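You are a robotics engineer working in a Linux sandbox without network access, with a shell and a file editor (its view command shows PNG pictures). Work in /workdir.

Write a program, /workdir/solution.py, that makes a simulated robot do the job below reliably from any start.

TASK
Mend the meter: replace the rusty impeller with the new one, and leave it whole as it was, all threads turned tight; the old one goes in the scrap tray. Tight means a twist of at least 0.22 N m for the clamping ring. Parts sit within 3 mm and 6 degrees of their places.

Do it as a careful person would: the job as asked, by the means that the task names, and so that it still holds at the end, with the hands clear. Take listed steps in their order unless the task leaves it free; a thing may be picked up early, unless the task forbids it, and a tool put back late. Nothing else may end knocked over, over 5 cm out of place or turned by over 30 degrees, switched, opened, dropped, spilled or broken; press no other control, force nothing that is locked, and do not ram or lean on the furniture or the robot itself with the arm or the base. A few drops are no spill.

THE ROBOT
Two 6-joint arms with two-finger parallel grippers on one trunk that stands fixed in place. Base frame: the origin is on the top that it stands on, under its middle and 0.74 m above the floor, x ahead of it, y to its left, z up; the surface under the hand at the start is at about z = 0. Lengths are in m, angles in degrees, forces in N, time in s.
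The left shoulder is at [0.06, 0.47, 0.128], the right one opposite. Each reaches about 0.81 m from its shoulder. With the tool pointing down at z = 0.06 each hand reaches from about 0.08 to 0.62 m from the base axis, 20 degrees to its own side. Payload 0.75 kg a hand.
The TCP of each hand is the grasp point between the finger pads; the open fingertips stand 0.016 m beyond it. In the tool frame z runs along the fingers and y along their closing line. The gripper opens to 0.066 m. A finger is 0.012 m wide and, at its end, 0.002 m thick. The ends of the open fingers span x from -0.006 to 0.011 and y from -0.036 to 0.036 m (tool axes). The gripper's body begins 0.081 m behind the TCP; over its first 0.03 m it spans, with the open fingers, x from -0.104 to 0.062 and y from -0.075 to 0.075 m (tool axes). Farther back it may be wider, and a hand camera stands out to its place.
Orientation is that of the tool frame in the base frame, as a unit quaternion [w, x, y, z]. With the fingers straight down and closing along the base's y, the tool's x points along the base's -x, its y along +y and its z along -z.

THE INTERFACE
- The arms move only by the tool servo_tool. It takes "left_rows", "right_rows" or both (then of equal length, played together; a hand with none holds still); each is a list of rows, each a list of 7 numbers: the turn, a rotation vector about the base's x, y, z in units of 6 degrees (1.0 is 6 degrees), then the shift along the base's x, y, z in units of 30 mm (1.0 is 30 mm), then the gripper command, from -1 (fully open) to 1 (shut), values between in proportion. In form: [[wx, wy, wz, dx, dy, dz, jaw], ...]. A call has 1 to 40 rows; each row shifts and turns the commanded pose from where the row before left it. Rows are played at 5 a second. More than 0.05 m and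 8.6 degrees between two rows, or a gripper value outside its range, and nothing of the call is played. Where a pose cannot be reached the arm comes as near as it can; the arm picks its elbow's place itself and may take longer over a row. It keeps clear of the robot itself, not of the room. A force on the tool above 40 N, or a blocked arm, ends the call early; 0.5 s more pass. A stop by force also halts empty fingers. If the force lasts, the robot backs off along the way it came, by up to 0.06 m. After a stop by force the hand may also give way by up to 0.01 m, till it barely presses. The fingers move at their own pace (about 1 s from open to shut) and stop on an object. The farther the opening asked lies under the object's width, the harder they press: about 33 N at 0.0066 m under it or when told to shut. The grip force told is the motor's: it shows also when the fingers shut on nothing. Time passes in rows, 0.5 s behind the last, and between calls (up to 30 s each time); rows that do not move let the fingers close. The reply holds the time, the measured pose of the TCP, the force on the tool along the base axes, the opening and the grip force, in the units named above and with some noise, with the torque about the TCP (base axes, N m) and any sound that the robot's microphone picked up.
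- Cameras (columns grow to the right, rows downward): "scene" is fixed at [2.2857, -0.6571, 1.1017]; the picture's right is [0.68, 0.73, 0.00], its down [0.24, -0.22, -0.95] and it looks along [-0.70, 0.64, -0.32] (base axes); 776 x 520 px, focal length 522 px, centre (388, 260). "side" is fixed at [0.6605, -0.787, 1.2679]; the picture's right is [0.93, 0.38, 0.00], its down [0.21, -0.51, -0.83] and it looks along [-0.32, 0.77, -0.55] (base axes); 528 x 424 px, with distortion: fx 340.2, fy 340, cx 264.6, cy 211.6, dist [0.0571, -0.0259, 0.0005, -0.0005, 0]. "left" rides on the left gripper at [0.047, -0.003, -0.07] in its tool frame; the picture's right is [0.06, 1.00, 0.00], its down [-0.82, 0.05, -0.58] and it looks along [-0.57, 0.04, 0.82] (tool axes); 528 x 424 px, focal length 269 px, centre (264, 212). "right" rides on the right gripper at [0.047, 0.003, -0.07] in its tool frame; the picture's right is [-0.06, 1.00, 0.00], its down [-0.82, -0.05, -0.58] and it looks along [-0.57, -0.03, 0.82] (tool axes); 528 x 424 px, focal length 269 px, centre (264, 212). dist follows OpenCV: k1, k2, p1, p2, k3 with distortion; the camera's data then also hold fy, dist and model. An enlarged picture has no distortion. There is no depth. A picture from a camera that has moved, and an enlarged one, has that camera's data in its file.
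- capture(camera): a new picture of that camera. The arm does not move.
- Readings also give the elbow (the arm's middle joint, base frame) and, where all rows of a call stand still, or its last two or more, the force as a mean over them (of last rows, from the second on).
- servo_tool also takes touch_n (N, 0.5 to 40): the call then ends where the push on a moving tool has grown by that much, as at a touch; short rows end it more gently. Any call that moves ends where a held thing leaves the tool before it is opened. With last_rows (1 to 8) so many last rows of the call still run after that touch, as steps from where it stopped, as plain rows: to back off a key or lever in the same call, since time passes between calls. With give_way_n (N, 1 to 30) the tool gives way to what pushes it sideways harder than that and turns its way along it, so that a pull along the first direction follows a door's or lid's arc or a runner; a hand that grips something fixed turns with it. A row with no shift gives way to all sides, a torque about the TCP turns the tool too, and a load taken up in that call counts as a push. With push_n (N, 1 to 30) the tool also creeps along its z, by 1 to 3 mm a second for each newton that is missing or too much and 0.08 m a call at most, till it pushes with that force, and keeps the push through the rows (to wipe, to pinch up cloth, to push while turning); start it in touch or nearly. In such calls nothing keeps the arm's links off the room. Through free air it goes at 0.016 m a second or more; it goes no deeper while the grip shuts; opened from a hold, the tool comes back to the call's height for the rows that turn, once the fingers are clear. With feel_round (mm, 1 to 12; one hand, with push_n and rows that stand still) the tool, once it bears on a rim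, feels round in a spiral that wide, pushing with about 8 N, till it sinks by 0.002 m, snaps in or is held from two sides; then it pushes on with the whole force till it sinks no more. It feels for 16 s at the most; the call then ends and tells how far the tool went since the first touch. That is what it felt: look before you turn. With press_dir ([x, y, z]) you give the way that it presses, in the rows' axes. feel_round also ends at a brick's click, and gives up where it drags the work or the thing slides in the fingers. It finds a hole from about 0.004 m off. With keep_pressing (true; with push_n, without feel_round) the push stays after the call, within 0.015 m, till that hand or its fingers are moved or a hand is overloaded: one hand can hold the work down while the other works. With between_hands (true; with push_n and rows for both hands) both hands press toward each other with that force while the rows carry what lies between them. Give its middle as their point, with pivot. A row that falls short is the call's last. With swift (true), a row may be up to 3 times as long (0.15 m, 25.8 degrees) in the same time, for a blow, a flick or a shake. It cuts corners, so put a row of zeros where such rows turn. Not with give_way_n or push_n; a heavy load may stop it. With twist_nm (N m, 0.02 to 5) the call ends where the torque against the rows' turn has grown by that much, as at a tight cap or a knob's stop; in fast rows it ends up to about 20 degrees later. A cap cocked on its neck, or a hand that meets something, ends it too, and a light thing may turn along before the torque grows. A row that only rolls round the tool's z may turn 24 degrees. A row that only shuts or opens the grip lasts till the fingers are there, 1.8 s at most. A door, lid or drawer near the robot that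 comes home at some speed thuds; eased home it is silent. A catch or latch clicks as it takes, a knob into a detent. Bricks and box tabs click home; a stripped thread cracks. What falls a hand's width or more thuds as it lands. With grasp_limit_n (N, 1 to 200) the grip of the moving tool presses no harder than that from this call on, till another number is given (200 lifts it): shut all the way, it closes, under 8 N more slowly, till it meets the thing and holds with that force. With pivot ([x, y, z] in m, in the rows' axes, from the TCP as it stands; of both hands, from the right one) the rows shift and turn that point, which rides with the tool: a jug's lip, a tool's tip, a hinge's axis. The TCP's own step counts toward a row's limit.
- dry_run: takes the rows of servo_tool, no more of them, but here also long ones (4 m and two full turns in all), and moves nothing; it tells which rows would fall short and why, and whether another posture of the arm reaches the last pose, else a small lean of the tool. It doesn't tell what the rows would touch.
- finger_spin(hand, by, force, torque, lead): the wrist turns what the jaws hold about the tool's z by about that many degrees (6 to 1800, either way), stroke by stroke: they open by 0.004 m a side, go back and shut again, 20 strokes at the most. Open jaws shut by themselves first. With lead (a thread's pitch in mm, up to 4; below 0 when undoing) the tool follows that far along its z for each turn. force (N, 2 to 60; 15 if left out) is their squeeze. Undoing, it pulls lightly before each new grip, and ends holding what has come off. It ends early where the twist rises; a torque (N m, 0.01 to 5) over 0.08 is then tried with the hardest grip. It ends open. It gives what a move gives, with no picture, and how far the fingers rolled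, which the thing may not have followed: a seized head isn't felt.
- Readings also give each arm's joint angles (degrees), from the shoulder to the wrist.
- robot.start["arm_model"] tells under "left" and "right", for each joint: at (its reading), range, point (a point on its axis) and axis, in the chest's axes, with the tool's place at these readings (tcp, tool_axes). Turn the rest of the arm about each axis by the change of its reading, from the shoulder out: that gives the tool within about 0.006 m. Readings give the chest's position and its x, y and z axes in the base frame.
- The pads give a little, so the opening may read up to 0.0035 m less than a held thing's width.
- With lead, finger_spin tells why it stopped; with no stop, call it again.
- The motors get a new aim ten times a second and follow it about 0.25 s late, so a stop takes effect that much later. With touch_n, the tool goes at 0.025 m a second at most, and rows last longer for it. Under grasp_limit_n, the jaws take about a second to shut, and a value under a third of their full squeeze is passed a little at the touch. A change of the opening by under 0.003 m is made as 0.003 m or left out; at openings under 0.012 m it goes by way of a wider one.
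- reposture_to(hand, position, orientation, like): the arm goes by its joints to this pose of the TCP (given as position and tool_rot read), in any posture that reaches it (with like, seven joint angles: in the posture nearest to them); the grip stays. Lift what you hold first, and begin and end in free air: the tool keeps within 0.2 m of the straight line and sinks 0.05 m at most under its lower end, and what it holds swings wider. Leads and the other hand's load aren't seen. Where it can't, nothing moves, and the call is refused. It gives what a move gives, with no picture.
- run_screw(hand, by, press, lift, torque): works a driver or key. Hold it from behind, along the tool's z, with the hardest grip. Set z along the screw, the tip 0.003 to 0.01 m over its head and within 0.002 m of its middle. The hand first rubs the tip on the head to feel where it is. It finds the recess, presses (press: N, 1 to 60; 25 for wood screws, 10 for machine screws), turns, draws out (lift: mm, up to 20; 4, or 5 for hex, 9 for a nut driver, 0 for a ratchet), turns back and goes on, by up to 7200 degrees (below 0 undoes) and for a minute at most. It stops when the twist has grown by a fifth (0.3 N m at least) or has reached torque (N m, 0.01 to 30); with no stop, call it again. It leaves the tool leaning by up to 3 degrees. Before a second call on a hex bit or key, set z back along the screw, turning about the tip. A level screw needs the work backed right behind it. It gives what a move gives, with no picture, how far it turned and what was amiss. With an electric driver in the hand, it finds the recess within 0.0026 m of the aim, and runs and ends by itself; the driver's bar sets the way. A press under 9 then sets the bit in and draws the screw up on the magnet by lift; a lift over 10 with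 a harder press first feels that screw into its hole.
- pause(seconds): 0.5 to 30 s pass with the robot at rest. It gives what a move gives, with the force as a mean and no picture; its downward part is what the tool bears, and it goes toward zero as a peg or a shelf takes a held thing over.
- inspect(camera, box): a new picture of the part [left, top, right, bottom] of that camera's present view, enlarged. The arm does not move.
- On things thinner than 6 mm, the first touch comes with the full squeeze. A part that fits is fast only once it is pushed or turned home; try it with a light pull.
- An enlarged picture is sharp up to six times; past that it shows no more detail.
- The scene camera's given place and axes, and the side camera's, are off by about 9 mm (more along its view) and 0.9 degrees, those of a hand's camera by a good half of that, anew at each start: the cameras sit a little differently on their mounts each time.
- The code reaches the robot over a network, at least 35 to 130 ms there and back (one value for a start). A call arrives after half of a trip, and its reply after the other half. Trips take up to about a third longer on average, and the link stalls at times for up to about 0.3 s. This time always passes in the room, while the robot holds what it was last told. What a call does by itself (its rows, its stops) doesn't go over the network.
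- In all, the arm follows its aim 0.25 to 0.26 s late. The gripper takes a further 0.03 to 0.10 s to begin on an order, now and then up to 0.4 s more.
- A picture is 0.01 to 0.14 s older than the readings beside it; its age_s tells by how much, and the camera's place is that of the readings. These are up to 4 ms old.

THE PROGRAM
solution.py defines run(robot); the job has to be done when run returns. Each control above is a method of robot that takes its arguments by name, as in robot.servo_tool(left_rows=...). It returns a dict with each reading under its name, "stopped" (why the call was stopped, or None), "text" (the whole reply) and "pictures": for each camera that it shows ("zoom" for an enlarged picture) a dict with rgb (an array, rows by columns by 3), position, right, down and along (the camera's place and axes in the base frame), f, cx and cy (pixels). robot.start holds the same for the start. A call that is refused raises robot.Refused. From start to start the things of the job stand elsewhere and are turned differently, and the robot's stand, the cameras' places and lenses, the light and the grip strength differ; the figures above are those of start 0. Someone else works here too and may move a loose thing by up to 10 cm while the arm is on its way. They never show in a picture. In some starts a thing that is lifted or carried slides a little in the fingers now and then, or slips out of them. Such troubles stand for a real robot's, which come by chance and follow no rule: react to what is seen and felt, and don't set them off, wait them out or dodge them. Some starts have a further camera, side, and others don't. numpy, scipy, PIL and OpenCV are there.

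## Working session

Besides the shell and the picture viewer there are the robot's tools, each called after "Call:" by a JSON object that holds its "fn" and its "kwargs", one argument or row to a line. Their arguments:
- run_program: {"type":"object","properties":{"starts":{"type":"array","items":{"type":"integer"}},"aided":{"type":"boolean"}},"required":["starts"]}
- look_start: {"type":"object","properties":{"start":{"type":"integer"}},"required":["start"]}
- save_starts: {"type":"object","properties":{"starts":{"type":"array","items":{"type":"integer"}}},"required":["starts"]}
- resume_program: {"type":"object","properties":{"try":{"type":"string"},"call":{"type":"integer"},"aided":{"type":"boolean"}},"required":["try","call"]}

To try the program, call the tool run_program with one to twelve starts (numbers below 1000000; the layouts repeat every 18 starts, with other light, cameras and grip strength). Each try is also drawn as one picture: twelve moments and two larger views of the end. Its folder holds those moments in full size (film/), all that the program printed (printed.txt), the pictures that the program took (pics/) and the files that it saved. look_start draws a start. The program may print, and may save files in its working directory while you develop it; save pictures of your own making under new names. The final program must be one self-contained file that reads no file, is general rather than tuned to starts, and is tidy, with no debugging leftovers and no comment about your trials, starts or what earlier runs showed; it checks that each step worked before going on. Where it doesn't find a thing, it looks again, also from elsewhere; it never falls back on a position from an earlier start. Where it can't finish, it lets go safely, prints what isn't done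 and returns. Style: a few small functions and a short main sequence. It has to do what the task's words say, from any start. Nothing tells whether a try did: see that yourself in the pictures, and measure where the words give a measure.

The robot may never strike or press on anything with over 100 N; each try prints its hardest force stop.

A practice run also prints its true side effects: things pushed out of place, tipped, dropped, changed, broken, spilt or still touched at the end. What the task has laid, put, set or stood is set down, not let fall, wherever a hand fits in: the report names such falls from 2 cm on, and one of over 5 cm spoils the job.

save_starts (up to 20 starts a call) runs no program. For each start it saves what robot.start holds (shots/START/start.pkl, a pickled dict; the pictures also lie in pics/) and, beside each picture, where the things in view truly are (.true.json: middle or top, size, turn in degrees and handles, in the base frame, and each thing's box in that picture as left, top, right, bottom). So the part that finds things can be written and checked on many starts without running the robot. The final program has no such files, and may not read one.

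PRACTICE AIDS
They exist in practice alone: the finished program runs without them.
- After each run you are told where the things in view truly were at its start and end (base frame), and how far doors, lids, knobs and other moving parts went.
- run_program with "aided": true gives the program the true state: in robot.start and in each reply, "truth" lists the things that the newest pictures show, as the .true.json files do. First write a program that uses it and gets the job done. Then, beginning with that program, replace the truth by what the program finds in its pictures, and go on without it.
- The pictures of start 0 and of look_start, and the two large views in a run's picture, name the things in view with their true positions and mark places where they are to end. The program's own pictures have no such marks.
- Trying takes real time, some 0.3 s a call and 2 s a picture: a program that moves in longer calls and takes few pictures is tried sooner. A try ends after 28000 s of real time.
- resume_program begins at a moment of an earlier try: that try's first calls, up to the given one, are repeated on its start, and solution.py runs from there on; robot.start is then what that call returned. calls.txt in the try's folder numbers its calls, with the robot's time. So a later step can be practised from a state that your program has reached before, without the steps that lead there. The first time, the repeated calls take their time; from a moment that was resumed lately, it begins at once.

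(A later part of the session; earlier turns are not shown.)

View /workdir/runs/062_start502/film.png

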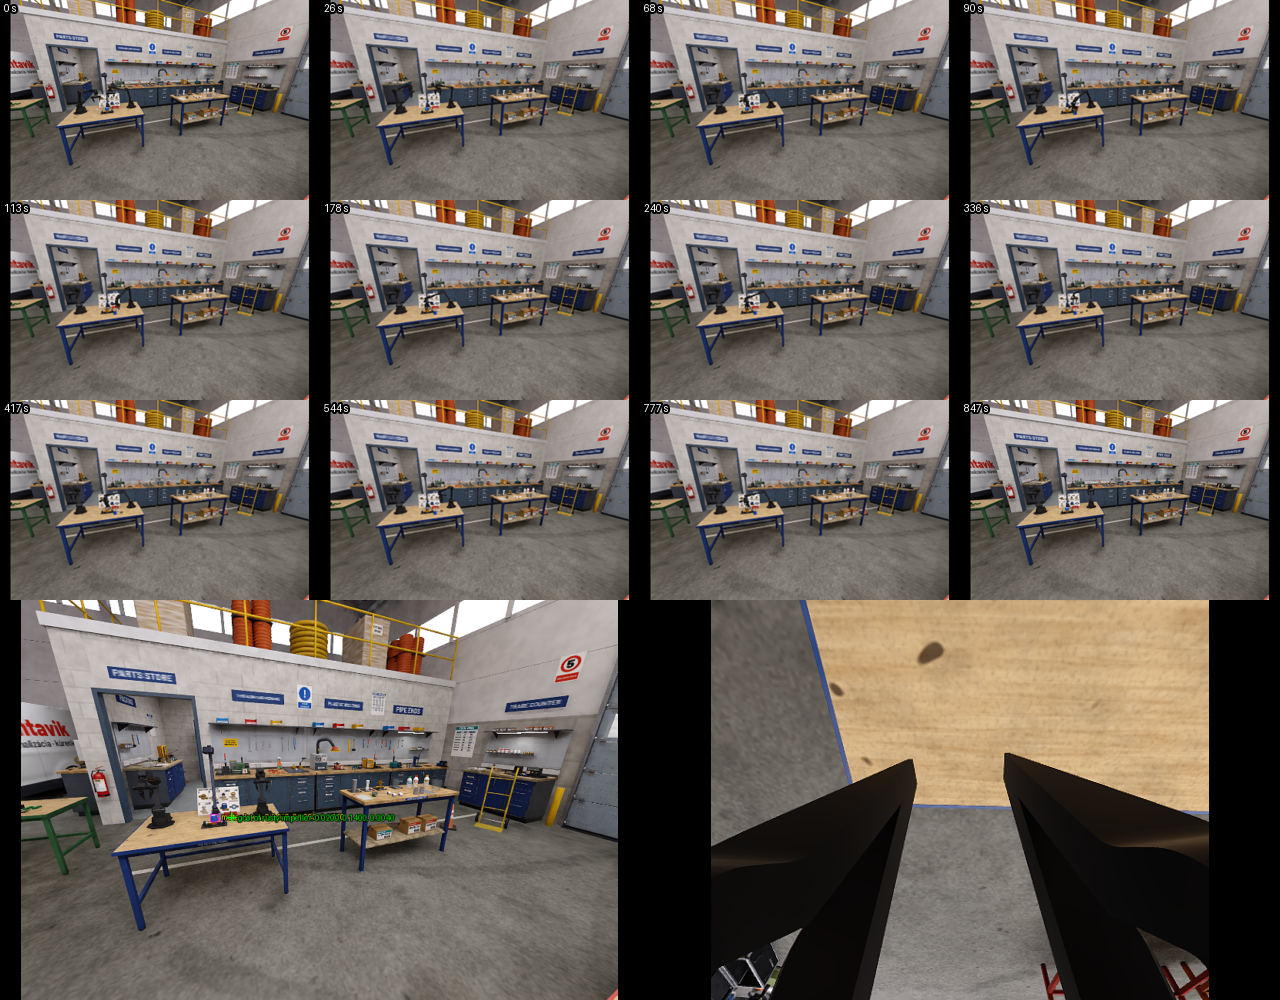

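```bash
cd /workdir && for s in 502 505 512 513 514 515 516 517 518 519 520 521; do echo "== $s"; ls runs/062_start$s/pics | grep png | tail -4 | tr '\n' ' '; echo; cat runs/062_start$s/printed.txt | tail -8; done; cat dev/mont.py
```

```text
== 502
548_left.png 557_left.png 561_left.png 578_left.png 
Trying again: the ring is not where it was
Trying again: stopped in row 4 (left hand): the held thing left the tool
The meter is mended.
== 505
465_right.png 476_right.png 481_right.png 497_right.png 
The meter is mended.
== 512
458_right.png 468_right.png 472_right.png 488_right.png 
The meter is mended.
== 513
467_left.png 477_left.png 481_left.png 498_left.png 
The meter is mended.
== 514
447_left.png 458_left.png 462_left.png 478_left.png 
The meter is mended.
== 515
500_right.png 509_right.png 513_right.png 530_right.png 
The meter is mended.
== 516
505_right.png 515_right.png 520_right.png 535_right.png 
Trying again: the plate is not where it was
The meter is mended.
== 517
460_left.png 470_left.png 474_left.png 490_left.png 
The meter is mended.
== 518
460_right.png 471_right.png 475_right.png 490_right.png 
The meter is mended.
== 519
557_right.png 568_right.png 572_right.png 588_right.png 
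Trying again: stopped in row 4 (right hand): the held thing left the tool
Trying again: the ring is not where it was
The meter is mended.
== 520
462_left.png 472_left.png 476_left.png 491_left.png 
The meter is mended.
== 521
460_left.png 471_left.png 475_left.png 490_left.png 
The meter is mended.
import sys,glob,cv2,numpy as np,os
def montage(ims,out,cols=4,scale=1.0,labels=None):
    r=[]
    H=max(i.shape[0] for i in ims);W=max(i.shape[1] for i in ims)
    for k,im in enumerate(ims):
        c=np.zeros((H,W,3),np.uint8); c[:im.shape[0],:im.shape[1]]=im
        c=cv2.resize(c,None,fx=scale,fy=scale,interpolation=cv2.INTER_AREA if scale<=1 else cv2.INTER_CUBIC)
        if labels: cv2.putText(c,str(labels[k]),(5,c.shape[0]-8),0,0.5,(0,255,255),1)
        r.append(c)
    while len(r)%cols: r.append(r[0]*0)
    cv2.imwrite(out,np.vstack([np.hstack(r[i:i+cols]) for i in range(0,len(r),cols)]))
if __name__=='__main__':
    out,cols,scale=sys.argv[1],int(sys.argv[2]),float(sys.argv[3]); fs=sys.argv[4:]
    montage([cv2.imread(f) for f in fs],out,cols,scale,[os.path.basename(f)[:-4] for f in fs])
```

```bash
cd /workdir && sed -n 1,400p solution.py
```

```text
"""Mend the water meter: swap its rusty impeller for the new one.

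The hand cameras are calibrated on the fingers and located on the grain of the
bench, which tells where each hand truly is. The meter is taken apart onto free
bench, the impellers are swapped, and the parts go back in reverse order. A part
that has been moved or has slipped is sought again and, if need be, stood up.
Lengths are in metres and angles in radians unless a name says otherwise.
"""
import copy
from collections import namedtuple
from functools import lru_cache

import cv2
import numpy as np
from scipy.optimize import least_squares
from scipy.spatial.transform import Rotation

MM = 0.001
DEG = np.pi / 180
UP = np.array([0.0, 0.0, 1.0])


class Trouble(Exception):
    """A step that did not work out."""


class Mishap(Trouble):
    """A grip or a move that went wrong and is worth another try."""


# ------------------------------------------------------------------ geometry

def turn(vector):
    return Rotation.from_rotvec(vector).as_matrix()


def turn_vector(matrix):
    return Rotation.from_matrix(matrix).as_rotvec()


def wrap(angle):
    return (angle + np.pi) % (2 * np.pi) - np.pi


def norm(vector):
    return np.linalg.norm(vector, axis=-1)


class Pose(namedtuple("Pose", "p R")):
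    """A place and the axes there; `a @ b` is b, given in a, seen from outside."""

    def __matmul__(self, other):
        return Pose(self.p + self.R @ other.p, self.R @ other.R)

    def inverse(self):
        return Pose(-self.R.T @ self.p, self.R.T)

    def place(self, points):
        return self.p + np.asarray(points) @ self.R.T

    def nudged(self, step):
        return Pose(self.p + step[:3], turn(step[3:]) @ self.R)

    def step_to(self, other):
        return np.r_[other.p - self.p, turn_vector(other.R @ self.R.T)]

    def raised(self, height):
        return Pose(self.p + height * UP, self.R)

    @property
    def yaw(self):
        return np.arctan2(-self.R[0, 1], self.R[1, 1])

    @property
    def tilt(self):
        return np.arctan2(norm(self.R[:2, 2]), self.R[2, 2])


def upright(xy, z=0.0, yaw=0.0):
    return Pose(np.array([xy[0], xy[1], z]), turn(yaw * UP))


def pointing_down(xy, z, yaw):
    return upright(xy, z, yaw) @ Pose(np.zeros(3), np.diag([-1.0, 1.0, -1.0]))


def leaning(angle):
    """A turn about the y axis: the hand's closing line."""
    return Pose(np.zeros(3), turn([0, angle, 0]))


def heading(yaw):
    return np.array([np.cos(yaw), np.sin(yaw), 0.0])


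def apart(one, other):
    """The level distance between two places, or arrays of them."""
    return norm(np.asarray(one)[..., :2] - np.asarray(other)[..., :2])


def circle(radius, z, count=48):
    angles = np.arange(count) * 2 * np.pi / count
    return np.c_[radius * np.cos(angles), radius * np.sin(angles), np.full(count, z)]


# ------------------------------------------------------------------ pictures

class View:
    """A picture and the pose of the camera that took it."""

    def __init__(self, picture, pose=None):
        self.rgb = picture["rgb"]
        self.f = picture["f"]
        self.centre = np.array([picture["cx"], picture["cy"]]) - 0.5
        axes = np.array([picture["right"], picture["down"], picture["along"]]).T
        self.told = Pose(np.array(picture["position"]), Rotation.from_matrix(axes).as_matrix())
        self.pose = pose or self.told
        self.clear = np.ones(self.rgb.shape[:2], np.uint8)

    def drop_images(self):
        """Free the memory of a view that is kept only for its pose and its grain."""
        self.rgb = self.light = self.tint = self.wood = self.clear = None

    def pixels(self, points, pose=None):
        pose = pose or self.pose
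        local = (points - pose.p) @ pose.R
        return local[..., :2] / np.maximum(local[..., 2:], 1e-4) * self.f + self.centre

    def on_plane(self, pixels, z, pose=None):
        pose = pose or self.pose
        pixels = np.atleast_2d(pixels)
        rays = np.c_[(pixels - self.centre) / self.f, np.ones(len(pixels))] @ pose.R.T
        return pose.p + rays * ((z - pose.p[2]) / rays[:, 2:])

    def sample(self, image, points):
        """The image at a grid of 3-D points; zero outside the picture."""
        pixels = np.clip(self.pixels(points), -99, 9999).astype(np.float32)
        return cv2.remap(image, pixels[..., 0], pixels[..., 1], cv2.INTER_LINEAR)

    def edges(self, image, pixels, normals, reach, signed=False):
        """The strongest edge within reach along each normal: its offset and strength."""
        offsets = np.arange(-reach, reach + 0.01, 0.25)
        spots = pixels[:, None] + offsets[:, None] * normals[:, None]
        spots = spots.astype(np.float32)
        slope = np.gradient(cv2.remap(image, spots[..., 0], spots[..., 1], cv2.INTER_CUBIC), 0.25, axis=1)
        slope = slope if signed else norm(slope)
        best = slope.argmax(axis=1)
        inside = (best > 0) & (best < len(offsets) - 1)
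        return offsets[best], slope.max(axis=1) * inside


def grid(centre, half, step, z=0.0):
    """Points of a level square; rows run along y and columns along x."""
    ticks = np.arange(-half, half + step / 2, step)
    x, y = np.meshgrid(centre[0] + ticks, centre[1] + ticks)
    return np.stack([x, y, np.full_like(x, z)], axis=-1)


def blur(image, sigma):
    return cv2.GaussianBlur(image.astype(np.float32), (0, 0), sigma)


def disc(radius):
    return cv2.getStructuringElement(cv2.MORPH_ELLIPSE, (2 * radius + 1,) * 2)


# ------------------------------------------------ the fingers in their camera

FULL_OPENING = 0.066
FINGER_OUTLINE = np.array([[13.2, 12.2, -10.0], [8.35, 0.03, 15.6], [-1.5, -0.27, 15.0], [-23.5, 5.8, -45.0]]) * MM


def finger_points(points, side, opening):
    return (points + [0, opening / 2, 0]) * [1, side, 1]


def finger_edges():
    """The straight edges of the open fingers, each with the side that it is on."""
    return [(side, finger_points(FINGER_OUTLINE[i:i + 2], side, FULL_OPENING)) for side in (-1, 1) for i in range(3)]


def across(side, ends):
    """The way out of a finger in the picture, across the edge between two pixels."""
    along = (ends[1] - ends[0]) / norm(ends[1] - ends[0])
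    return side * np.array([-along[1], along[0]])


def rough_mount(view, image, mount):
    """The shift of the camera, out of a wide lattice, at which the fingers' edges fit best."""
    shifts = np.vstack([grid((0, 0), 0.03, 2 * MM, z).reshape(-1, 3) for z in np.arange(-0.03, 0.031, 2 * MM)])
    slope = np.dstack(np.gradient(blur(np.log(image + 12), 3))[::-1])
    tool, scores = view.pose @ mount.inverse(), 0
    for side, line in finger_edges():
        points = tool.place(np.linspace(*line, 12)[1:-3] - shifts[:, None])
        rises = view.sample(slope, points) @ across(side, view.pixels(line, mount))
        scores = scores + np.tanh(rises / 0.1).mean(axis=1)
    return shifts[scores.argmax()]


def calibrate_mount(views, mount):
    """The camera's pose in the tool frame, from the outline of the open fingers."""
    def misfit(step, found):
        errors = [step / np.repeat([20 * MM, 2 * DEG], 3)]
        for (side, line), spots in zip(finger_edges(), found):
            ends = view.pixels(line, mount.nudged(step))
            errors.append((spots - ends[0]) @ across(side, ends))
        return np.concatenate(errors)

    view = views[0]
    image = blur(np.percentile([each.rgb.mean(axis=2) for each in views], 80, axis=0), 0.7)
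    step = np.r_[rough_mount(view, image, mount), 0, 0, 0]
    for reach in (15, 15, 8, 4, 3):
        found = []
        for side, line in finger_edges():
            ends = view.pixels(line, mount.nudged(step))
            spots = np.linspace(*ends, 24)[4:-4]
            spots = spots[(abs(spots - view.centre) < view.centre - 12).all(axis=1)]
            normals = np.tile(across(side, ends), (len(spots), 1))
            offsets, strength = view.edges(image, spots, normals, reach, signed=True)
            found.append((spots + offsets[:, None] * normals)[strength > 5])
        fit = least_squares(misfit, step, args=(found,), loss="cauchy", f_scale=reach / 6, x_scale=0.01)
        step = fit.x
    if len(fit.fun) < 50 or np.median(abs(fit.fun)) > 0.5:
        raise Trouble("a hand camera does not show its fingers clearly")
    return mount.nudged(step)


def finger_shadow(view, mount, opening):
    """A mask of where the fingers and their carriages stand in the picture."""
    mask = np.zeros(view.rgb.shape[:2], np.uint8)
    carriage = np.array([[-40, 10, -62], [18, 120, -55], [26, 120, -36], [24, 16, -36]]) * MM
    for side in (-1, 1):
        outline = view.pixels(finger_points(np.vstack([FINGER_OUTLINE, carriage]), side, opening), mount)
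        cv2.fillPoly(mask, [outline.round().astype(np.int32)], 1)
    return cv2.dilate(mask, disc(3))


# ----------------------------------------------------- the bench and its grain

WOOD_TINT = np.array([0.18, -0.33])
BOLTS = np.array([[x, y, 13.7] for x in (-97.5, 97.5) for y in (-37.85, 37.85)]) * MM


def tint_of(rgb):
    """Log brightness, and the log ratios of red and of blue to green."""
    logs = np.log(blur(rgb, 0.8) + 4)
    return logs[..., 1], logs[..., [0, 2]] - logs[..., 1:2]


def wood_tint(views):
    """The commonest tint of what lies bright and close under a camera."""
    tints = []
    for view in views:
        light, tint = (part[:130:4, ::4] for part in tint_of(view.rgb))
        tints.append(tint[light > np.median(light) - 0.1])
    tints = np.vstack(tints)
    counts, red, blue = np.histogram2d(*tints.T, bins=80, range=[[-0.8, 1.2], [-1.3, 0.7]])
    i, j = np.unravel_index(blur(counts, 1).argmax(), counts.shape)
    return tints[norm(tints - [red[i:i + 2].mean(), blue[j:j + 2].mean()]) < 0.08].mean(axis=0)


def balance(view, wood):
    """Give the view brightness and tint relative to the wood, and a mask of the wood."""
    light, tint = tint_of(view.rgb)
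    alike = (norm(tint - wood) < 0.1) & (light > np.log(60))
    level = np.median(light[alike]) if alike.sum() > 2000 else np.log(165)
    view.light, view.tint = np.float32(light - level), np.float32(tint - wood + WOOD_TINT)
    glare = (view.rgb[..., 0] > 248) & (view.tint[..., 1] < -0.13) & (view.tint[..., 1] > -0.45)
    view.wood = (((norm(tint - wood) < 0.14) | glare) & (view.light > -0.6)).astype(np.uint8)


def grain_features(view):
    """Spots in the grain, as pixels and descriptors, found in a view from straight above."""
    height = view.pose.p[2]
    middle = view.on_plane(view.centre - [0, 20], 0.0)[0]
    points = grid(middle, 1.15 * height, height / 280)
    wood = cv2.erode(cv2.morphologyEx(view.wood & view.clear, cv2.MORPH_OPEN, disc(4)), disc(3))
    mask = view.sample(wood.astype(np.float32), points).round()
    grey = np.log(view.sample(view.rgb.mean(axis=2, dtype=np.float32), points) + 4)
    detail = (grey - blur(grey * mask, 8) / (blur(mask, 8) + 1e-3)) * mask
    image = np.clip(128 + 1300 * detail, 0, 255).astype(np.uint8)
    finder = cv2.SIFT_create(1500, 3, 0.02, 10, 1.6, True)
    spots, descriptors = finder.detectAndCompute(image, cv2.erode(mask.astype(np.uint8), disc(4)))
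    if len(spots) < 12:
        return None
    places = points[0, 0] + np.c_[[spot.pt for spot in spots], np.zeros(len(spots))] * height / 280
    return view.pixels(places), np.uint8(descriptors)


def match_grain(one, other, slack):
    """Pixels of the same spots in two views, or None."""
    (pixels, descriptors), (other_pixels, other_descriptors) = one.grain, other.grain
    pairs = cv2.BFMatcher().knnMatch(np.float32(descriptors), np.float32(other_descriptors), k=2)
    pairs = np.array([(a.queryIdx, a.trainIdx) for a, b in pairs if a.distance < 0.8 * b.distance], int)
    if len(pairs) < 12:
        return None
    here, there = pixels[pairs[:, 0]], other_pixels[pairs[:, 1]]
    close = norm(one.on_plane(here, 0.0) - other.on_plane(there, 0.0)) < slack
    here, there = here[close], there[close]
    if len(here) < 12:
        return None
    agree = cv2.findHomography(here, there, cv2.RANSAC, 1.2)[1]
    if agree is None or agree.sum() < 12:
        return None
    chosen = np.flatnonzero(agree)
    chosen = chosen[::1 + len(chosen) // 100]
    return here[chosen], there[chosen]


def find_bolts(view, meter, slack):
    """The bolts of the meter's base plate that show clearly, and their pixels."""
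    found = []
    for bolt in BOLTS:
        place = meter.place(bolt)
        points = grid(place, slack + 8 * MM, 0.25 * MM, place[2])
        seen = view.sample(view.clear.astype(np.float32), points) > 0.99
        grey = view.sample(view.rgb.mean(axis=2, dtype=np.float32), points)
        relief = cv2.morphologyEx(grey, cv2.MORPH_TOPHAT, np.ones((45, 45)))
        inner = np.where(norm(points - place) < slack, blur(relief, 8), 0)
        row, column = np.unravel_index(inner.argmax(), inner.shape)
        away = norm(points - points[row, column])
        head, around = away < 2.5 * MM, (away > 5.5 * MM) & (away < 7.5 * MM)
        bright, dark = np.median(grey[head]), np.median(grey[around])
        if not seen[away < 7.5 * MM].all() or bright < 1.5 * dark + 10:
            continue
        blob = grey > (bright + dark) / 2
        if blob[around].mean() < 0.03 and 30 < blob[away < 5.5 * MM].sum() / 16 < 75:
            found.append((bolt, view.pixels(points[blob & (away < 5.5 * MM)].mean(axis=0))))
    return found


def adjust(free, factors):
    """Move the poses of the free things till the factors, (things, misfit), agree."""
    slots = {id(thing): slice(6 * i, 6 * i + 6) for i, thing in enumerate(free)}
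    for step in range(8):
        normal, slope = np.zeros((6 * len(free),) * 2), np.zeros(6 * len(free))
        for things, misfit, robust in factors:
            poses = [thing.pose for thing in things]
            error = misfit(*poses)
            weights = 1 / (1 + (error / max(0.5, 8 / 2 ** step)) ** 2) / 0.3 ** 2 if robust else 1
            moving = [(i, slots[id(thing)]) for i, thing in enumerate(things) if id(thing) in slots]
            rates = [np.array([misfit(*poses[:i], poses[i].nudged(nudge), *poses[i + 1:]) - error
                               for nudge in 1e-6 * np.eye(6)]) / 1e-6 for i, _ in moving]
            for (_, rows), rate in zip(moving, rates):
                slope[rows] += (rate * weights) @ error
                for (_, columns), other in zip(moving, rates):
                    normal[rows, columns] += (rate * weights) @ other.T
        change = np.linalg.solve(normal, -slope)
        for thing in free:
            thing.pose = thing.pose.nudged(change[slots[id(thing)]])


def near(thing, sigmas):
    """A factor that holds a thing near its present pose."""
    start = thing.pose
    return [thing], lambda pose: start.step_to(pose) / sigmas, False


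def grain_factor(one, other, here, there):
    return [one, other], lambda a, b: (other.pixels(one.on_plane(here, 0.0, a), b) - there).ravel(), True


def bolt_factor(view, meter, bolt, pixel):
    return [view, meter], lambda camera, pose: view.pixels(pose.place(bolt), camera) - pixel, True


class Bench:
    """The located views of the bench, and the pose of the meter on it."""

    def __init__(self):
        self.views = []
        self.pose = None

    def link(self, view, slack, count=5):
        """Keep a view; return grain factors between it and the earlier views most like it."""
        def unlike(other):
            spots = [each.on_plane(each.centre - [0, 110], 0.0)[0] for each in (view, other)]
            return apart(*spots) + 0.7 * abs(view.pose.p[2] - other.pose.p[2])

        factors = []
        view.grain = grain_features(view)
        for other in sorted(self.views, key=unlike)[:3 * count] if view.grain else []:
            match = match_grain(view, other, slack)
            if match:
                factors.append(grain_factor(view, other, *match))
            if len(factors) == count:
                break
        if view.grain and (factors or not self.views):
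            self.views.append(view)
        return factors

    def bolt_factors(self, view, slack):
        return [bolt_factor(view, self, *found) for found in find_bolts(view, self.pose, slack)] if self.pose else []


# ------------------------------------------------------------------ the parts

COLOURS = {
    "blue": lambda light, red, blue: (red < -0.12) & (blue > 0.22),
    "red": lambda light, red, blue: (red > 0.5) & (blue > -0.4) & (red + blue > 0.45),
```

```bash
cd /workdir && fs=""; for s in 502 505 512 513 514 515 516 517 518 519 520 521; do f=$(ls runs/062_start$s/pics/*.png | sort | tail -1); cp $f /tmp/end_$s.png; fs="$fs /tmp/end_$s.png"; done; python3 dev/mont.py /tmp/ends062.png 4 0.8 $fs
```

```text
(no output)
```

View /tmp/ends062.png

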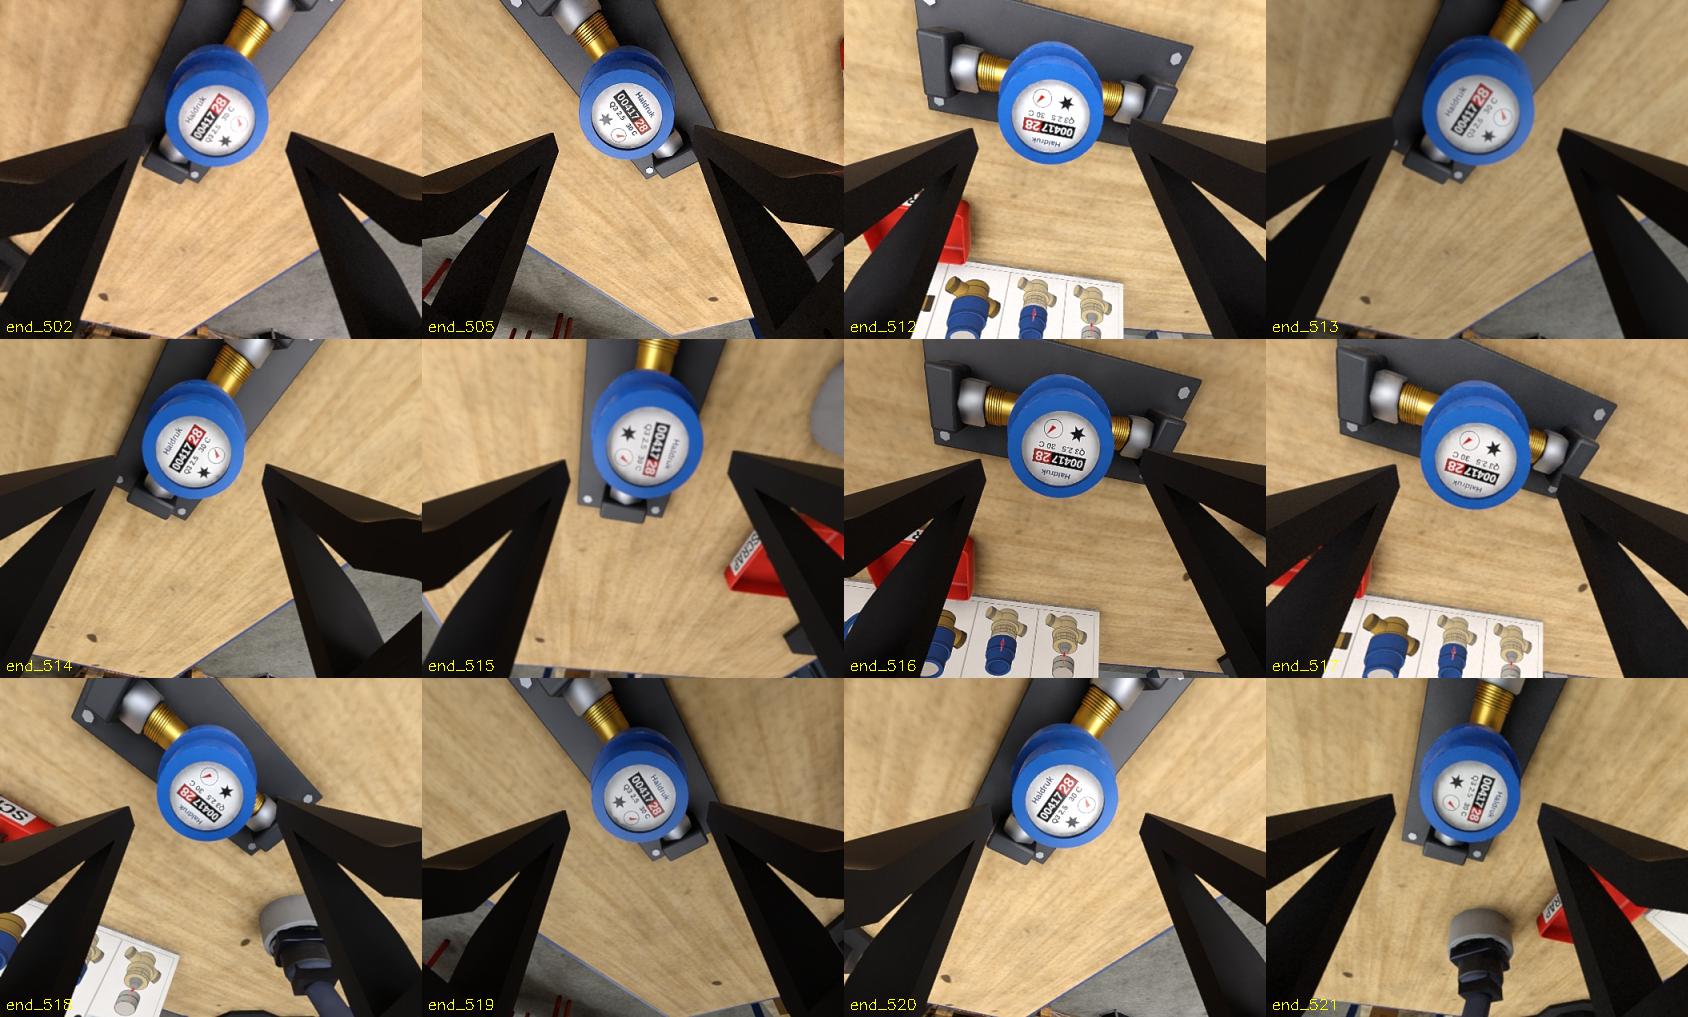

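```bash
cd /workdir && sed -n 400,830p solution.py
```

```text
    "red": lambda light, red, blue: (red > 0.5) & (blue > -0.4) & (red + blue > 0.45),
    "white": lambda light, red, blue: (abs(red) < 0.1) & (abs(blue) < 0.15) & (light > -0.45),
    "slate": lambda light, red, blue: (abs(red) < 0.12) & (blue > -0.08) & (blue < 0.25) & (light < -0.15),
    "brass": lambda light, red, blue: blue < -0.17 - 2.3 * abs(red),
    "rust": lambda light, red, blue: (red > 0.33) & (red < 0.8) & (blue > -0.2 - 1.1 * red) & (light < -0.25),
    "any": lambda light, red, blue: np.isfinite(light),
}
THREAD_TURNS = 3


def coloured(view, colour):
    return COLOURS[colour](view.light, view.tint[..., 0], view.tint[..., 1]).astype(np.float32)


def rim(radius, z, count=40, flutes=0.0):
    """Short strokes, as pairs of points, round a circle that may have 30 flutes of some depth."""
    angles = np.arange(count)[:, None] * 2 * np.pi / count + [0, 0.01]
    radii = radius + flutes * np.cos(30 * angles)
    return np.dstack([radii * np.cos(angles), radii * np.sin(angles), np.full_like(radii, z)])


def vanes():
    """Short strokes along the upper, outer and lower edges of an impeller's seven vanes."""
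    one = [[[r, side, 15.5], [r + 1, side, 15.5]] for r in (7, 10, 13, 16) for side in (-0.8, 0.8)]
    one += [[[17.8, -0.5, 15.5], [17.8, 0.5, 15.5]]] * 2
    one += [[[18.2, 0, z], [18.2, 0, z + 1]] for z in (2, 5, 8, 11)]
    one += [[[r, 0, -0.5], [r + 1, 0, -0.5]] for r in (10, 12, 14, 16)]
    return np.vstack([np.array(one) @ turn(k * 2 * np.pi / 7 * UP).T for k in range(7)])


class Part:
    """A round part. Its own origin is the point on its axis where the TCP grips it.

    Sizes are given in mm over the part's foot: `drums` (radius, bottom, top, bore)
    fill it out, `edges` show from above and `underside` from below, and the circle
    `face` has its colour. In the meter its foot goes in at the height `entry` and
    comes to rest at `seat`. On its side it rests at the tilt `lying`, in degrees.
    """

    def __init__(self, name, colour, drums, edges, underside, face, grip, opening, entry, seat, lying, spokes=0):
        self.name, self.colour = name, colour
        self.drums = (np.array(drums) - [0, grip, grip, 0]) * MM
        self.edges, self.underside = ((np.vstack(strokes) - grip * UP) * MM for strokes in (edges, underside))
        self.face = (circle(*face, 24) - grip * UP) * MM
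        self.width = 2 * self.drums[-1, 0]
        self.grip, self.opening, self.lying = grip * MM, opening * MM, lying * DEG
        self.entry, self.seat = (entry + grip) * MM, (seat + grip) * MM
        self.vaned = "impeller" in name
        self.period = 2 * np.pi / spokes if spokes else 0
        self.pose, self.dial, self.turns = None, None, 0

    def shows(self, points, eye):
        """Which of the part's own points its drums leave in sight of an eye."""
        seen = np.ones(len(points), bool)
        for radius, bottom, top, bore in self.drums:
            for z in np.linspace(bottom, top, 6):
                share = (z - points[:, 2:]) / (eye[2] - points[:, 2:])
                out = norm((points + share * (eye - points))[:, :2])
                seen &= (share[:, 0] < 0.004) | (out > radius - 0.1 * MM) | (out < bore)
        return seen

    def held(self):
        """The same part in the gripper's shade, where its edges tell and its colour does not."""
        model = copy.copy(self)
        model.colour = "any"
        return model

    def fallen(self):
        """The same part as it is handled after a fall: seen from all sides, and gripped by its first drum."""
        model, waist = copy.copy(self), self.drums[0, 1:3].mean()
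        model.drums = self.drums - [0, waist, waist, 0]
        model.edges = np.vstack([self.edges, self.underside]) - waist * UP
        model.face = model.edges[::3, 0] * 0.92
        model.grip, model.width, model.dial = self.grip + waist, 2 * self.drums[:, 0].max(), None
        model.opening = min(model.width + 0.02, FULL_OPENING)
        return model

    def foot(self, pose):
        """The height of the part's lowest point at a pose."""
        return pose.place(self.edges[:, 0])[:, 2].min()

    def resting(self, place, tilt, yaw):
        """The part's pose on top of a place, with its axis tilted toward a yaw."""
        pose = upright(place, 0, yaw) @ leaning(tilt)
        return pose.raised(place[2] - self.foot(pose))


def make_parts():
    """The parts of the meter from the top down, and the new impeller."""
    hood = Part("hood", "blue", drums=[(32.1, 0, 28, 0), (27.4, 28, 54, 0)],
                edges=[rim(27.4, 54), rim(20.6, 54), rim(32.1, 29), rim(32.3, 0)], underside=[rim(29.6, 0)],
                face=(24, 54), grip=50, opening=66, entry=100, seat=50, lying=100)
    register = Part("register", "white", drums=[(23.6, 0, 24, 0)],
                    edges=[rim(22.5, 26), rim(23.75, 24.5), rim(23.8, 0, 60)], underside=[rim(12.2, 0, 60)],
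                    face=(20.5, 26), grip=21, opening=66, entry=84, seat=74, lying=90)
    ring = Part("ring", "brass", drums=[(28.5, 0, 15, 25.5), (28.5, 13.5, 15, 16)],
                edges=[rim(28.2, 15.8, 120, 0.35), rim(16, 16, 120, 0.2), rim(28.7, 1, 60)],
                underside=[rim(26.3, 0, 120, 0.35), rim(16, 13, 60)],
                face=(19.5, 16), grip=19, opening=66, entry=84, seat=58, lying=90, spokes=30)
    plate = Part("plate", "slate", drums=[(21.8, 2, 8.5, 0), (11, 8.5, 25.5, 0)],
                 edges=[rim(10, 27.7), rim(11.4, 25.8), rim(11.5, 8.7), rim(21.8, 9, 60), rim(21.8, 2)],
                 underside=[rim(8, 0)], face=(7, 28), grip=30, opening=44, entry=78, seat=56, lying=122)
    shaft = [[[*spot[:2], z], [*spot[:2], z + 1]] for spot in circle(3.9, 0, 6) for z in (22, 30)]
    impellers = [Part(name, colour, drums=[(3.8, 17, 42, 0), (5.5, 42, 50, 0)],
                      edges=[rim(5.5, 50, 28), rim(5.7, 44.5, 24), rim(5.9, 42.5, 24), rim(3.9, 16, 12), vanes()],
                      underside=[shaft], face=(3, 50), grip=52, opening=32, entry=66, seat=28, lying=107, spokes=7)
                 for name, colour in (("rusty impeller", "rust"), ("new impeller", "white"))]
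    ring.turns = THREAD_TURNS
    return [hood, register, ring, plate, *impellers]


@lru_cache(4)
def slopes(view, sigma):
    """The products of the picture's slopes across and down, summed over its colours."""
    logs = np.log(blur(view.rgb, sigma) + 12) * sigma
    down, across = np.gradient(logs, axis=(0, 1))
    return np.dstack([(across * across).sum(axis=2), (across * down).sum(axis=2), (down * down).sum(axis=2)])


def placed(points, guess, steps):
    """A part's own points at each of many steps from a pose."""
    spins = Rotation.from_rotvec(steps[:, 3:] * [1, 1, 0]) * Rotation.from_rotvec(steps[:, 3:] * UP)
    return guess.place(steps[:, :3])[:, None] + points @ (guess.R @ spins.as_matrix()).transpose(0, 2, 1)


def mean_in_sight(view, points, values):
    clear = view.sample(view.clear, points)
    return (values * clear).sum(axis=1) / np.maximum(clear.sum(axis=1), 0.3 * clear.shape[1])


def edge_match(view, part, guess, steps, sigma):
    """How well the picture's edges follow those of the part, at each of many steps from a pose."""
    edges = part.edges[part.shows(part.edges[:, 0], guess.inverse().place(view.pose.p))]
    starts = placed(edges[:, 0], guess, steps)
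    along = view.pixels(placed(edges[:, 1], guess, steps)) - view.pixels(starts)
    x, y = np.moveaxis(along / (norm(along)[..., None] + 1e-9), -1, 0)
    xx, xy, yy = np.moveaxis(view.sample(slopes(view, sigma), starts), -1, 0)
    across = np.sqrt(abs(y * y * xx - 2 * x * y * xy + x * x * yy))
    lengthwise = np.sqrt(abs(x * x * xx + 2 * x * y * xy + y * y * yy))
    return mean_in_sight(view, starts, (across - lengthwise) / (across + lengthwise + 0.05))


def likeness(view, part, guess, steps, sigma):
    """How well the picture shows the part at each of many steps from a pose: edges, colour."""
    face = placed(part.face, guess, steps)
    colour = view.sample(blur(coloured(view, part.colour), 1.5), face)
    edges = [edge_match(view, part, guess, steps[i:i + 200], sigma) for i in range(0, len(steps), 200)]
    return np.concatenate(edges), mean_in_sight(view, face, colour)


def best_fit(views, part, guess, shift, lean):
    """How much the pictures look like the part at its best pose near a guess, and that pose."""
    spread = np.r_[np.array(shift) * MM, np.array(lean) * DEG, part.period / 2]
    random = np.random.default_rng(0)
    steps, kept = random.uniform(-1, 1, (3000, 6)) * spread, np.zeros((1, 6))
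    for sigma, shrink in (2.5, 0.2), (2.0, 0.12), (1.5, 0.07), (1.0, 0.04), (1.0, 0.02), (1.0, 0.01):
        steps = np.vstack([kept, steps])
        edges, face = np.mean([likeness(view, part, guess, steps, sigma) for view in views], axis=0)
        order = np.argsort(0.01 * norm(steps[:, :5] / (spread[:5] + 1e-9)) ** 2 - edges - 0.3 * face)
        kept = steps[order[:int(4 + 200 * shrink)]]
        steps = kept[random.integers(len(kept), size=1200)] + random.normal(size=(1200, 6)) * spread * shrink
    return edges[order[0]] * min(0.6 + face[order[0]], 1), guess @ Pose(kept[0, :3], turn(kept[0, 3:] * [1, 1, 0]))


def fit_part(view, part, guess, shift, lean=(0, 0)):
    """The part's pose near a guess, or None if the picture does not show it there.

    It is sought within `shift` (mm) along the guess's axes and `lean` (degrees)
    about them. A long shift, one along its own axis or a lean counts only where it
    fits clearly better.
    """
    score, pose = 0, None
    for share in (0.2, 0.2, 0), 1:
        for slant in sorted({(0, 0), lean}):
            found = best_fit([view], part, guess, np.multiply(share, shift), slant)
            score, pose = found if found[0] > score + 0.025 else (score, pose)
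    if score < 0.28:
        return None
    return pose if part.dial is None else turned_to_dial(view, pose, part.dial)


def fit_fallen(views, part, place):
    """The pose, at any tilt, in which a fallen part lies near a place on what bears it, or None."""
    def merit(fit):
        score, pose = fit
        borne = -6 * MM < part.foot(pose) - place[2] < 18 * MM
        return borne * (score + 0.08 * (pose.tilt > 150 * DEG))

    lies = [(0, 0), (np.pi, 0)] + [(part.lying, yaw * DEG) for yaw in range(0, 360, 45)]
    fits = [best_fit(views, part, part.resting(place, *lie), (16, 16, 16), (24, 24)) for lie in lies]
    fits = [best_fit(views, part, pose, (4, 4, 4), (9, 9)) for _, pose in sorted(fits, key=merit)[-3:]]
    best = max(fits, key=merit)
    return best[1] if merit(best) > (0.2 if part.vaned else 0.41) else None


def read_dial(view, pose, half=12 * MM):
    """The print on the register's dial, as a square picture in the axes of a pose."""
    return view.sample(view.light, pose.place(grid((0, 0), half, 0.3 * MM, 4 * MM)))


def turned_to_dial(view, pose, first):
    """The pose turned about its axis till the dial reads as it did at first."""
    def agreement(turned):
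        return cv2.matchTemplate(read_dial(view, turned, 15 * MM), first, cv2.TM_CCOEFF_NORMED).max()

    return max((pose @ upright((0, 0), yaw=yaw * DEG) for yaw in range(360)), key=agreement)


# ------------------------------------------------------------------- the arms

JOINTS = [0, 1, 3, 4, 5, 6]
SAG = 0.01
HAND_LENGTH = 0.2
REACH = 0.594
LEAST_BEND = 30 * DEG
WRIST_RANGE = 150 * DEG
ERROR_SPREAD = np.r_[np.full(6, 3 * DEG), np.repeat([1.5 * MM, 0.4 * DEG, 4 * MM, 0.6 * DEG], 3)]
ERROR_NOISE = np.repeat([0.5 * MM, 0.12 * DEG], 3)


class Chain:
    """The kinematics of one arm."""

    def __init__(self, model, chest):
        self.at = np.radians(model["at"])[JOINTS]
        self.points = np.array(model["point"])[JOINTS] + chest
        self.axes = np.array(model["axis"])[JOINTS]
        self.axes /= norm(self.axes)[:, None]
        tool_axes = Rotation.from_matrix(np.transpose(model["tool_axes"])).as_matrix()
        self.tool = Pose(model["tcp"] + chest, tool_axes)
        self.shoulder = self.points[1]

    def forward(self, joints):
        """The tool's pose and its Jacobian."""
        link, axes, points = upright([0, 0]), [], []
        for axis, point, spin in zip(self.axes, self.points, turn(self.axes * (joints - self.at)[:, None])):
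            axes.append(link.R @ axis)
            points.append(link.place(point))
            link = link @ Pose(point - spin @ point, spin)
        tool = link @ self.tool
        return tool, np.vstack([np.cross(axes, tool.p - np.array(points)).T, np.transpose(axes)])

    def inverse(self, pose, joints):
        """The joint angles for a pose, or for the nearest one that leaves the elbow bent."""
        stretch = pose.place(-HAND_LENGTH * UP) - self.shoulder
        pose = Pose(pose.p - stretch * max(0, 1 - REACH / norm(stretch)), pose.R)
        joints = np.r_[joints[:2], max(joints[2], LEAST_BEND), joints[3:]]
        for _ in range(30):
            tool, jacobian = self.forward(joints)
            change = np.linalg.solve(jacobian, tool.step_to(pose))
            joints = joints + change / max(1, abs(change).max() / 0.5)
            if abs(change).max() < 1e-4:
                return joints
        raise Trouble("a place lies out of the arm's reach")

    def bearing(self, xy):
        return np.arctan2(xy[1] - self.shoulder[1], xy[0] - self.shoulder[0])

    def overreach(self, point):
        """How far a place lies beyond where the tool can point down; below zero within."""
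        return apart(point, self.shoulder) - np.sqrt(REACH ** 2 - (point[2] + HAND_LENGTH - self.shoulder[2]) ** 2)


class Arm:
    """One arm with its gripper and camera. Its poses are true ones, not readings."""

    def __init__(self, robot, name, bench):
        self.robot, self.name, self.bench = robot, name, bench
        self.chain = Chain(robot.start["arm_model"][name], np.array(robot.start["chest position"]))
        self.side = np.sign(self.chain.shoulder[1])
        self.lag = np.zeros(6)
        self.views, self.model, self.residue = [], np.zeros(len(ERROR_SPREAD)), np.zeros(6)
        self.jaw, self.part, self.hold, self.sounds = -1.0, None, None, []
        self.read(robot.start)
        self.command = pointing_down(self.told.p, self.told.p[2] + SAG, self.told.yaw)
        self.mount = self.told_mount = self.told.inverse() @ View(robot.start["pictures"][name]).told
        self.wood = WOOD_TINT

    def call(self, control, **arguments):
        try:
            return control(**arguments)
        except self.robot.Refused as refusal:
            raise Mishap(f"the robot refused a call: {refusal}") from None

    def read(self, reply):
        w, x, y, z = reply[self.name + "_tool_rot"]
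        self.told = Pose(np.array(reply[self.name + "_position"]), Rotation.from_quat([x, y, z, w]).as_matrix())
        self.joints = self.chain.inverse(self.told, np.radians(reply[self.name + "_joint angles"])[JOINTS])
        self.opening = reply[self.name + "_grip_width"]
        self.force = np.array(reply[self.name + "_force"])
        self.twist = reply[self.name + "_moment"][2]
        short = "out of reach" in reply.get("text", "")
        self.stopped = reply.get("stopped") or ("the arm cannot get there" if short else None)
        self.sounds.append(reply.get("heard") or "")

    def error_terms(self, joints):
        """How offsets of the joints, of the tool and of the arm's foot displace the tool."""
        tool, jacobian = self.chain.forward(joints)
        foot = np.eye(6)
        foot[:3, 3:] = np.cross(np.eye(3), tool.p - self.chain.shoulder).T
        return np.hstack([jacobian, np.kron(np.eye(2), tool.R), foot]) * ERROR_SPREAD

    def learn(self, views):
        """Refit the model of the readings' error, with more views that have been located."""
        self.views += views
        terms = np.vstack([view.terms / ERROR_NOISE[:, None] for view in self.views])
        errors = np.array([view.tool.step_to(view.pose @ self.mount.inverse()) for view in self.views])
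        normal = terms.T @ terms + np.eye(len(self.model))
        self.model = np.linalg.solve(normal, terms.T @ (errors / ERROR_NOISE).ravel())
        self.residue = errors[-1] - self.views[-1].terms @ self.model

    def error(self, joints):
        away = joints - self.views[-1].joints if self.views else 0
        closeness = np.exp(-norm(away / np.array([0.4, 0.4, 0.6, 0.4, 0.8, 2.0])) ** 2)
        return self.error_terms(joints) @ self.model + closeness * self.residue

    @property
    def pose(self):
        return self.told.nudged(self.error(self.joints))

    def picture(self):
        """A picture from the hand, posed by the error model."""
        view = View(self.call(self.robot.capture, camera=self.name)["pictures"][self.name])
        view.joints, view.terms = self.joints, self.error_terms(self.joints)
        view.tool = view.told @ self.told_mount.inverse()
        self.develop(view)
        return view

    def develop(self, view):
        view.pose = view.tool.nudged(self.error(view.joints)) @ self.mount
        view.clear = 1 - finger_shadow(view, self.mount, self.opening)
        balance(view, self.wood)

    def look(self):
        """A picture from the hand, located on the bench; it tells the arm where it is."""
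        view = self.picture()
        factors = self.bench.link(view, 0.03) + self.bench.bolt_factors(view, 6 * MM)
        if factors:
            adjust([view], factors + [near(view, np.repeat([4 * MM, 1.5 * DEG], 3))])
            self.learn([view])
        whole = copy.copy(view)
        view.drop_images()
        return whole

    def joints_for(self, pose, joints):
        for _ in range(2):
            told = pose.nudged(-self.error(joints))
            back = max(self.chain.overreach(told.p), 0) * heading(self.chain.bearing(told.p))
            joints = self.chain.inverse(Pose(told.p - back, told.R), joints)
        return joints

    def wrist(self, pose):
        """How far the wrist is rolled from its middle at a pose."""
        return wrap(pose.yaw - self.chain.bearing(pose.p))

    def path(self, target, speed):
        """Joint angles, one set a row, along a straight way that the wrist can roll."""
        start = self.pose
        rolls = [self.wrist(pose) + self.chain.bearing(pose.p) for pose in (start, target)]
        roll = (rolls[1] - rolls[0]) * UP
        lean = turn_vector(turn(-roll) @ target.R @ start.R.T)
        lean = lean * (norm(lean) > 0.4 * DEG)
        count = int(np.ceil(max(norm(target.p - start.p) / (0.2 * speed), (norm(roll) + norm(lean)) / (7 * DEG), 1)))
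        path = [self.joints]
        for share in np.arange(1, count + 1) / count:
            pose = Pose(start.p + share * (target.p - start.p), turn(share * roll) @ turn(share * lean) @ start.R)
            path.append(self.joints_for(pose, path[-1]))
        return path

    def play(self, aims, **options):
        """Send joint aims as rows; the first is the aim that the arm already has."""
        sag = self.chain.inverse(Pose(self.chain.forward(aims[0])[0].p + SAG * UP, self.command.R), aims[0]) - aims[0]
        poses = [self.chain.forward(aims[0] + sag)[0]]
        for before, after in zip(aims, aims[1:]):
            step = self.chain.forward(before)[0].step_to(self.chain.forward(after)[0])
            count = 1 + int(max(norm(step[:3]) / 0.045, norm(step[3:]) / (8.2 * DEG)))
            poses += [self.chain.forward(aim + sag)[0] for aim in np.linspace(before, after, count + 1)[1:]]
        for first in range(0, len(poses) - 1, 40):
            batch = poses[first:first + 41]
            rows = [self.row(before, after) for before, after in zip(batch, batch[1:])]
            self.read(self.call(self.robot.servo_tool, **{self.name + "_rows": rows}, **options))
            self.command = self.told if self.stopped else batch[-1]
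            self.lag = self.lag * (not self.stopped)
            if self.stopped and "torque grew" in self.stopped:
                return
            if self.stopped:
                raise Mishap(self.stopped.split(";")[0])

    def row(self, before, after):
        step = before.step_to(after)
        return [*(step[3:] / (6 * DEG)).tolist(), *(step[:3] / 0.03).tolist(), self.jaw]

    def fits_at(self, pose):
        """Whether the hand can stand at a pose without meeting the robot itself."""
        told = self.chain.forward(self.joints_for(pose, self.path(pose, 1.0)[-1]))[0]
        reply = self.call(self.robot.dry_run, **{self.name + "_rows": [self.row(self.command, told)]})
        return "no clear posture" not in reply["text"]

    def lead(self, change):
        """How far the aims must lead the joints, against their friction, after a change of these."""
        friction = np.array([0.25, 1.48 * apart(self.told.p, self.chain.shoulder), 0.43, 0, 0, 0]) * DEG
        self.lag = np.clip(self.lag + 10 * change, -friction, friction)
        return self.lag

    def glide(self, target, speed=0.15):
        """One straight move."""
        path = self.path(target, speed)
        aims = [path[0] + self.lag]
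        self.play(aims + [after + self.lead(after - before) for before, after in zip(path, path[1:])])

    def descend(self, target, stride=0.015):
        """Come down on a pose in ever shorter steps, each correcting the last, unless something is in the way."""
        for _ in range(16):
            height = self.pose.p[2] - target.p[2]
            if height < 2 * MM:
                return
            step = min(height / 2, stride) if height > 7 * MM else height
            self.glide(target.raised(height - step), 2.6 * step)
            if self.pose.p[2] - target.p[2] > height - step + 2 * MM and self.force[2] > 6.5:
                return

    def rise(self, z):
        """Go straight up to a height, slowly at first, and stand the tool upright there."""
        start = self.pose
        if z - start.p[2] > 0.03:
            self.glide(start.raised(0.02), 0.04)
        if z - start.p[2] > 4 * MM:
            self.glide(pointing_down(start.p, z, start.yaw), 0.12)

    def push(self, force, rows=5):
        """Creep down, or ease up, till the tool bears with a force."""
```

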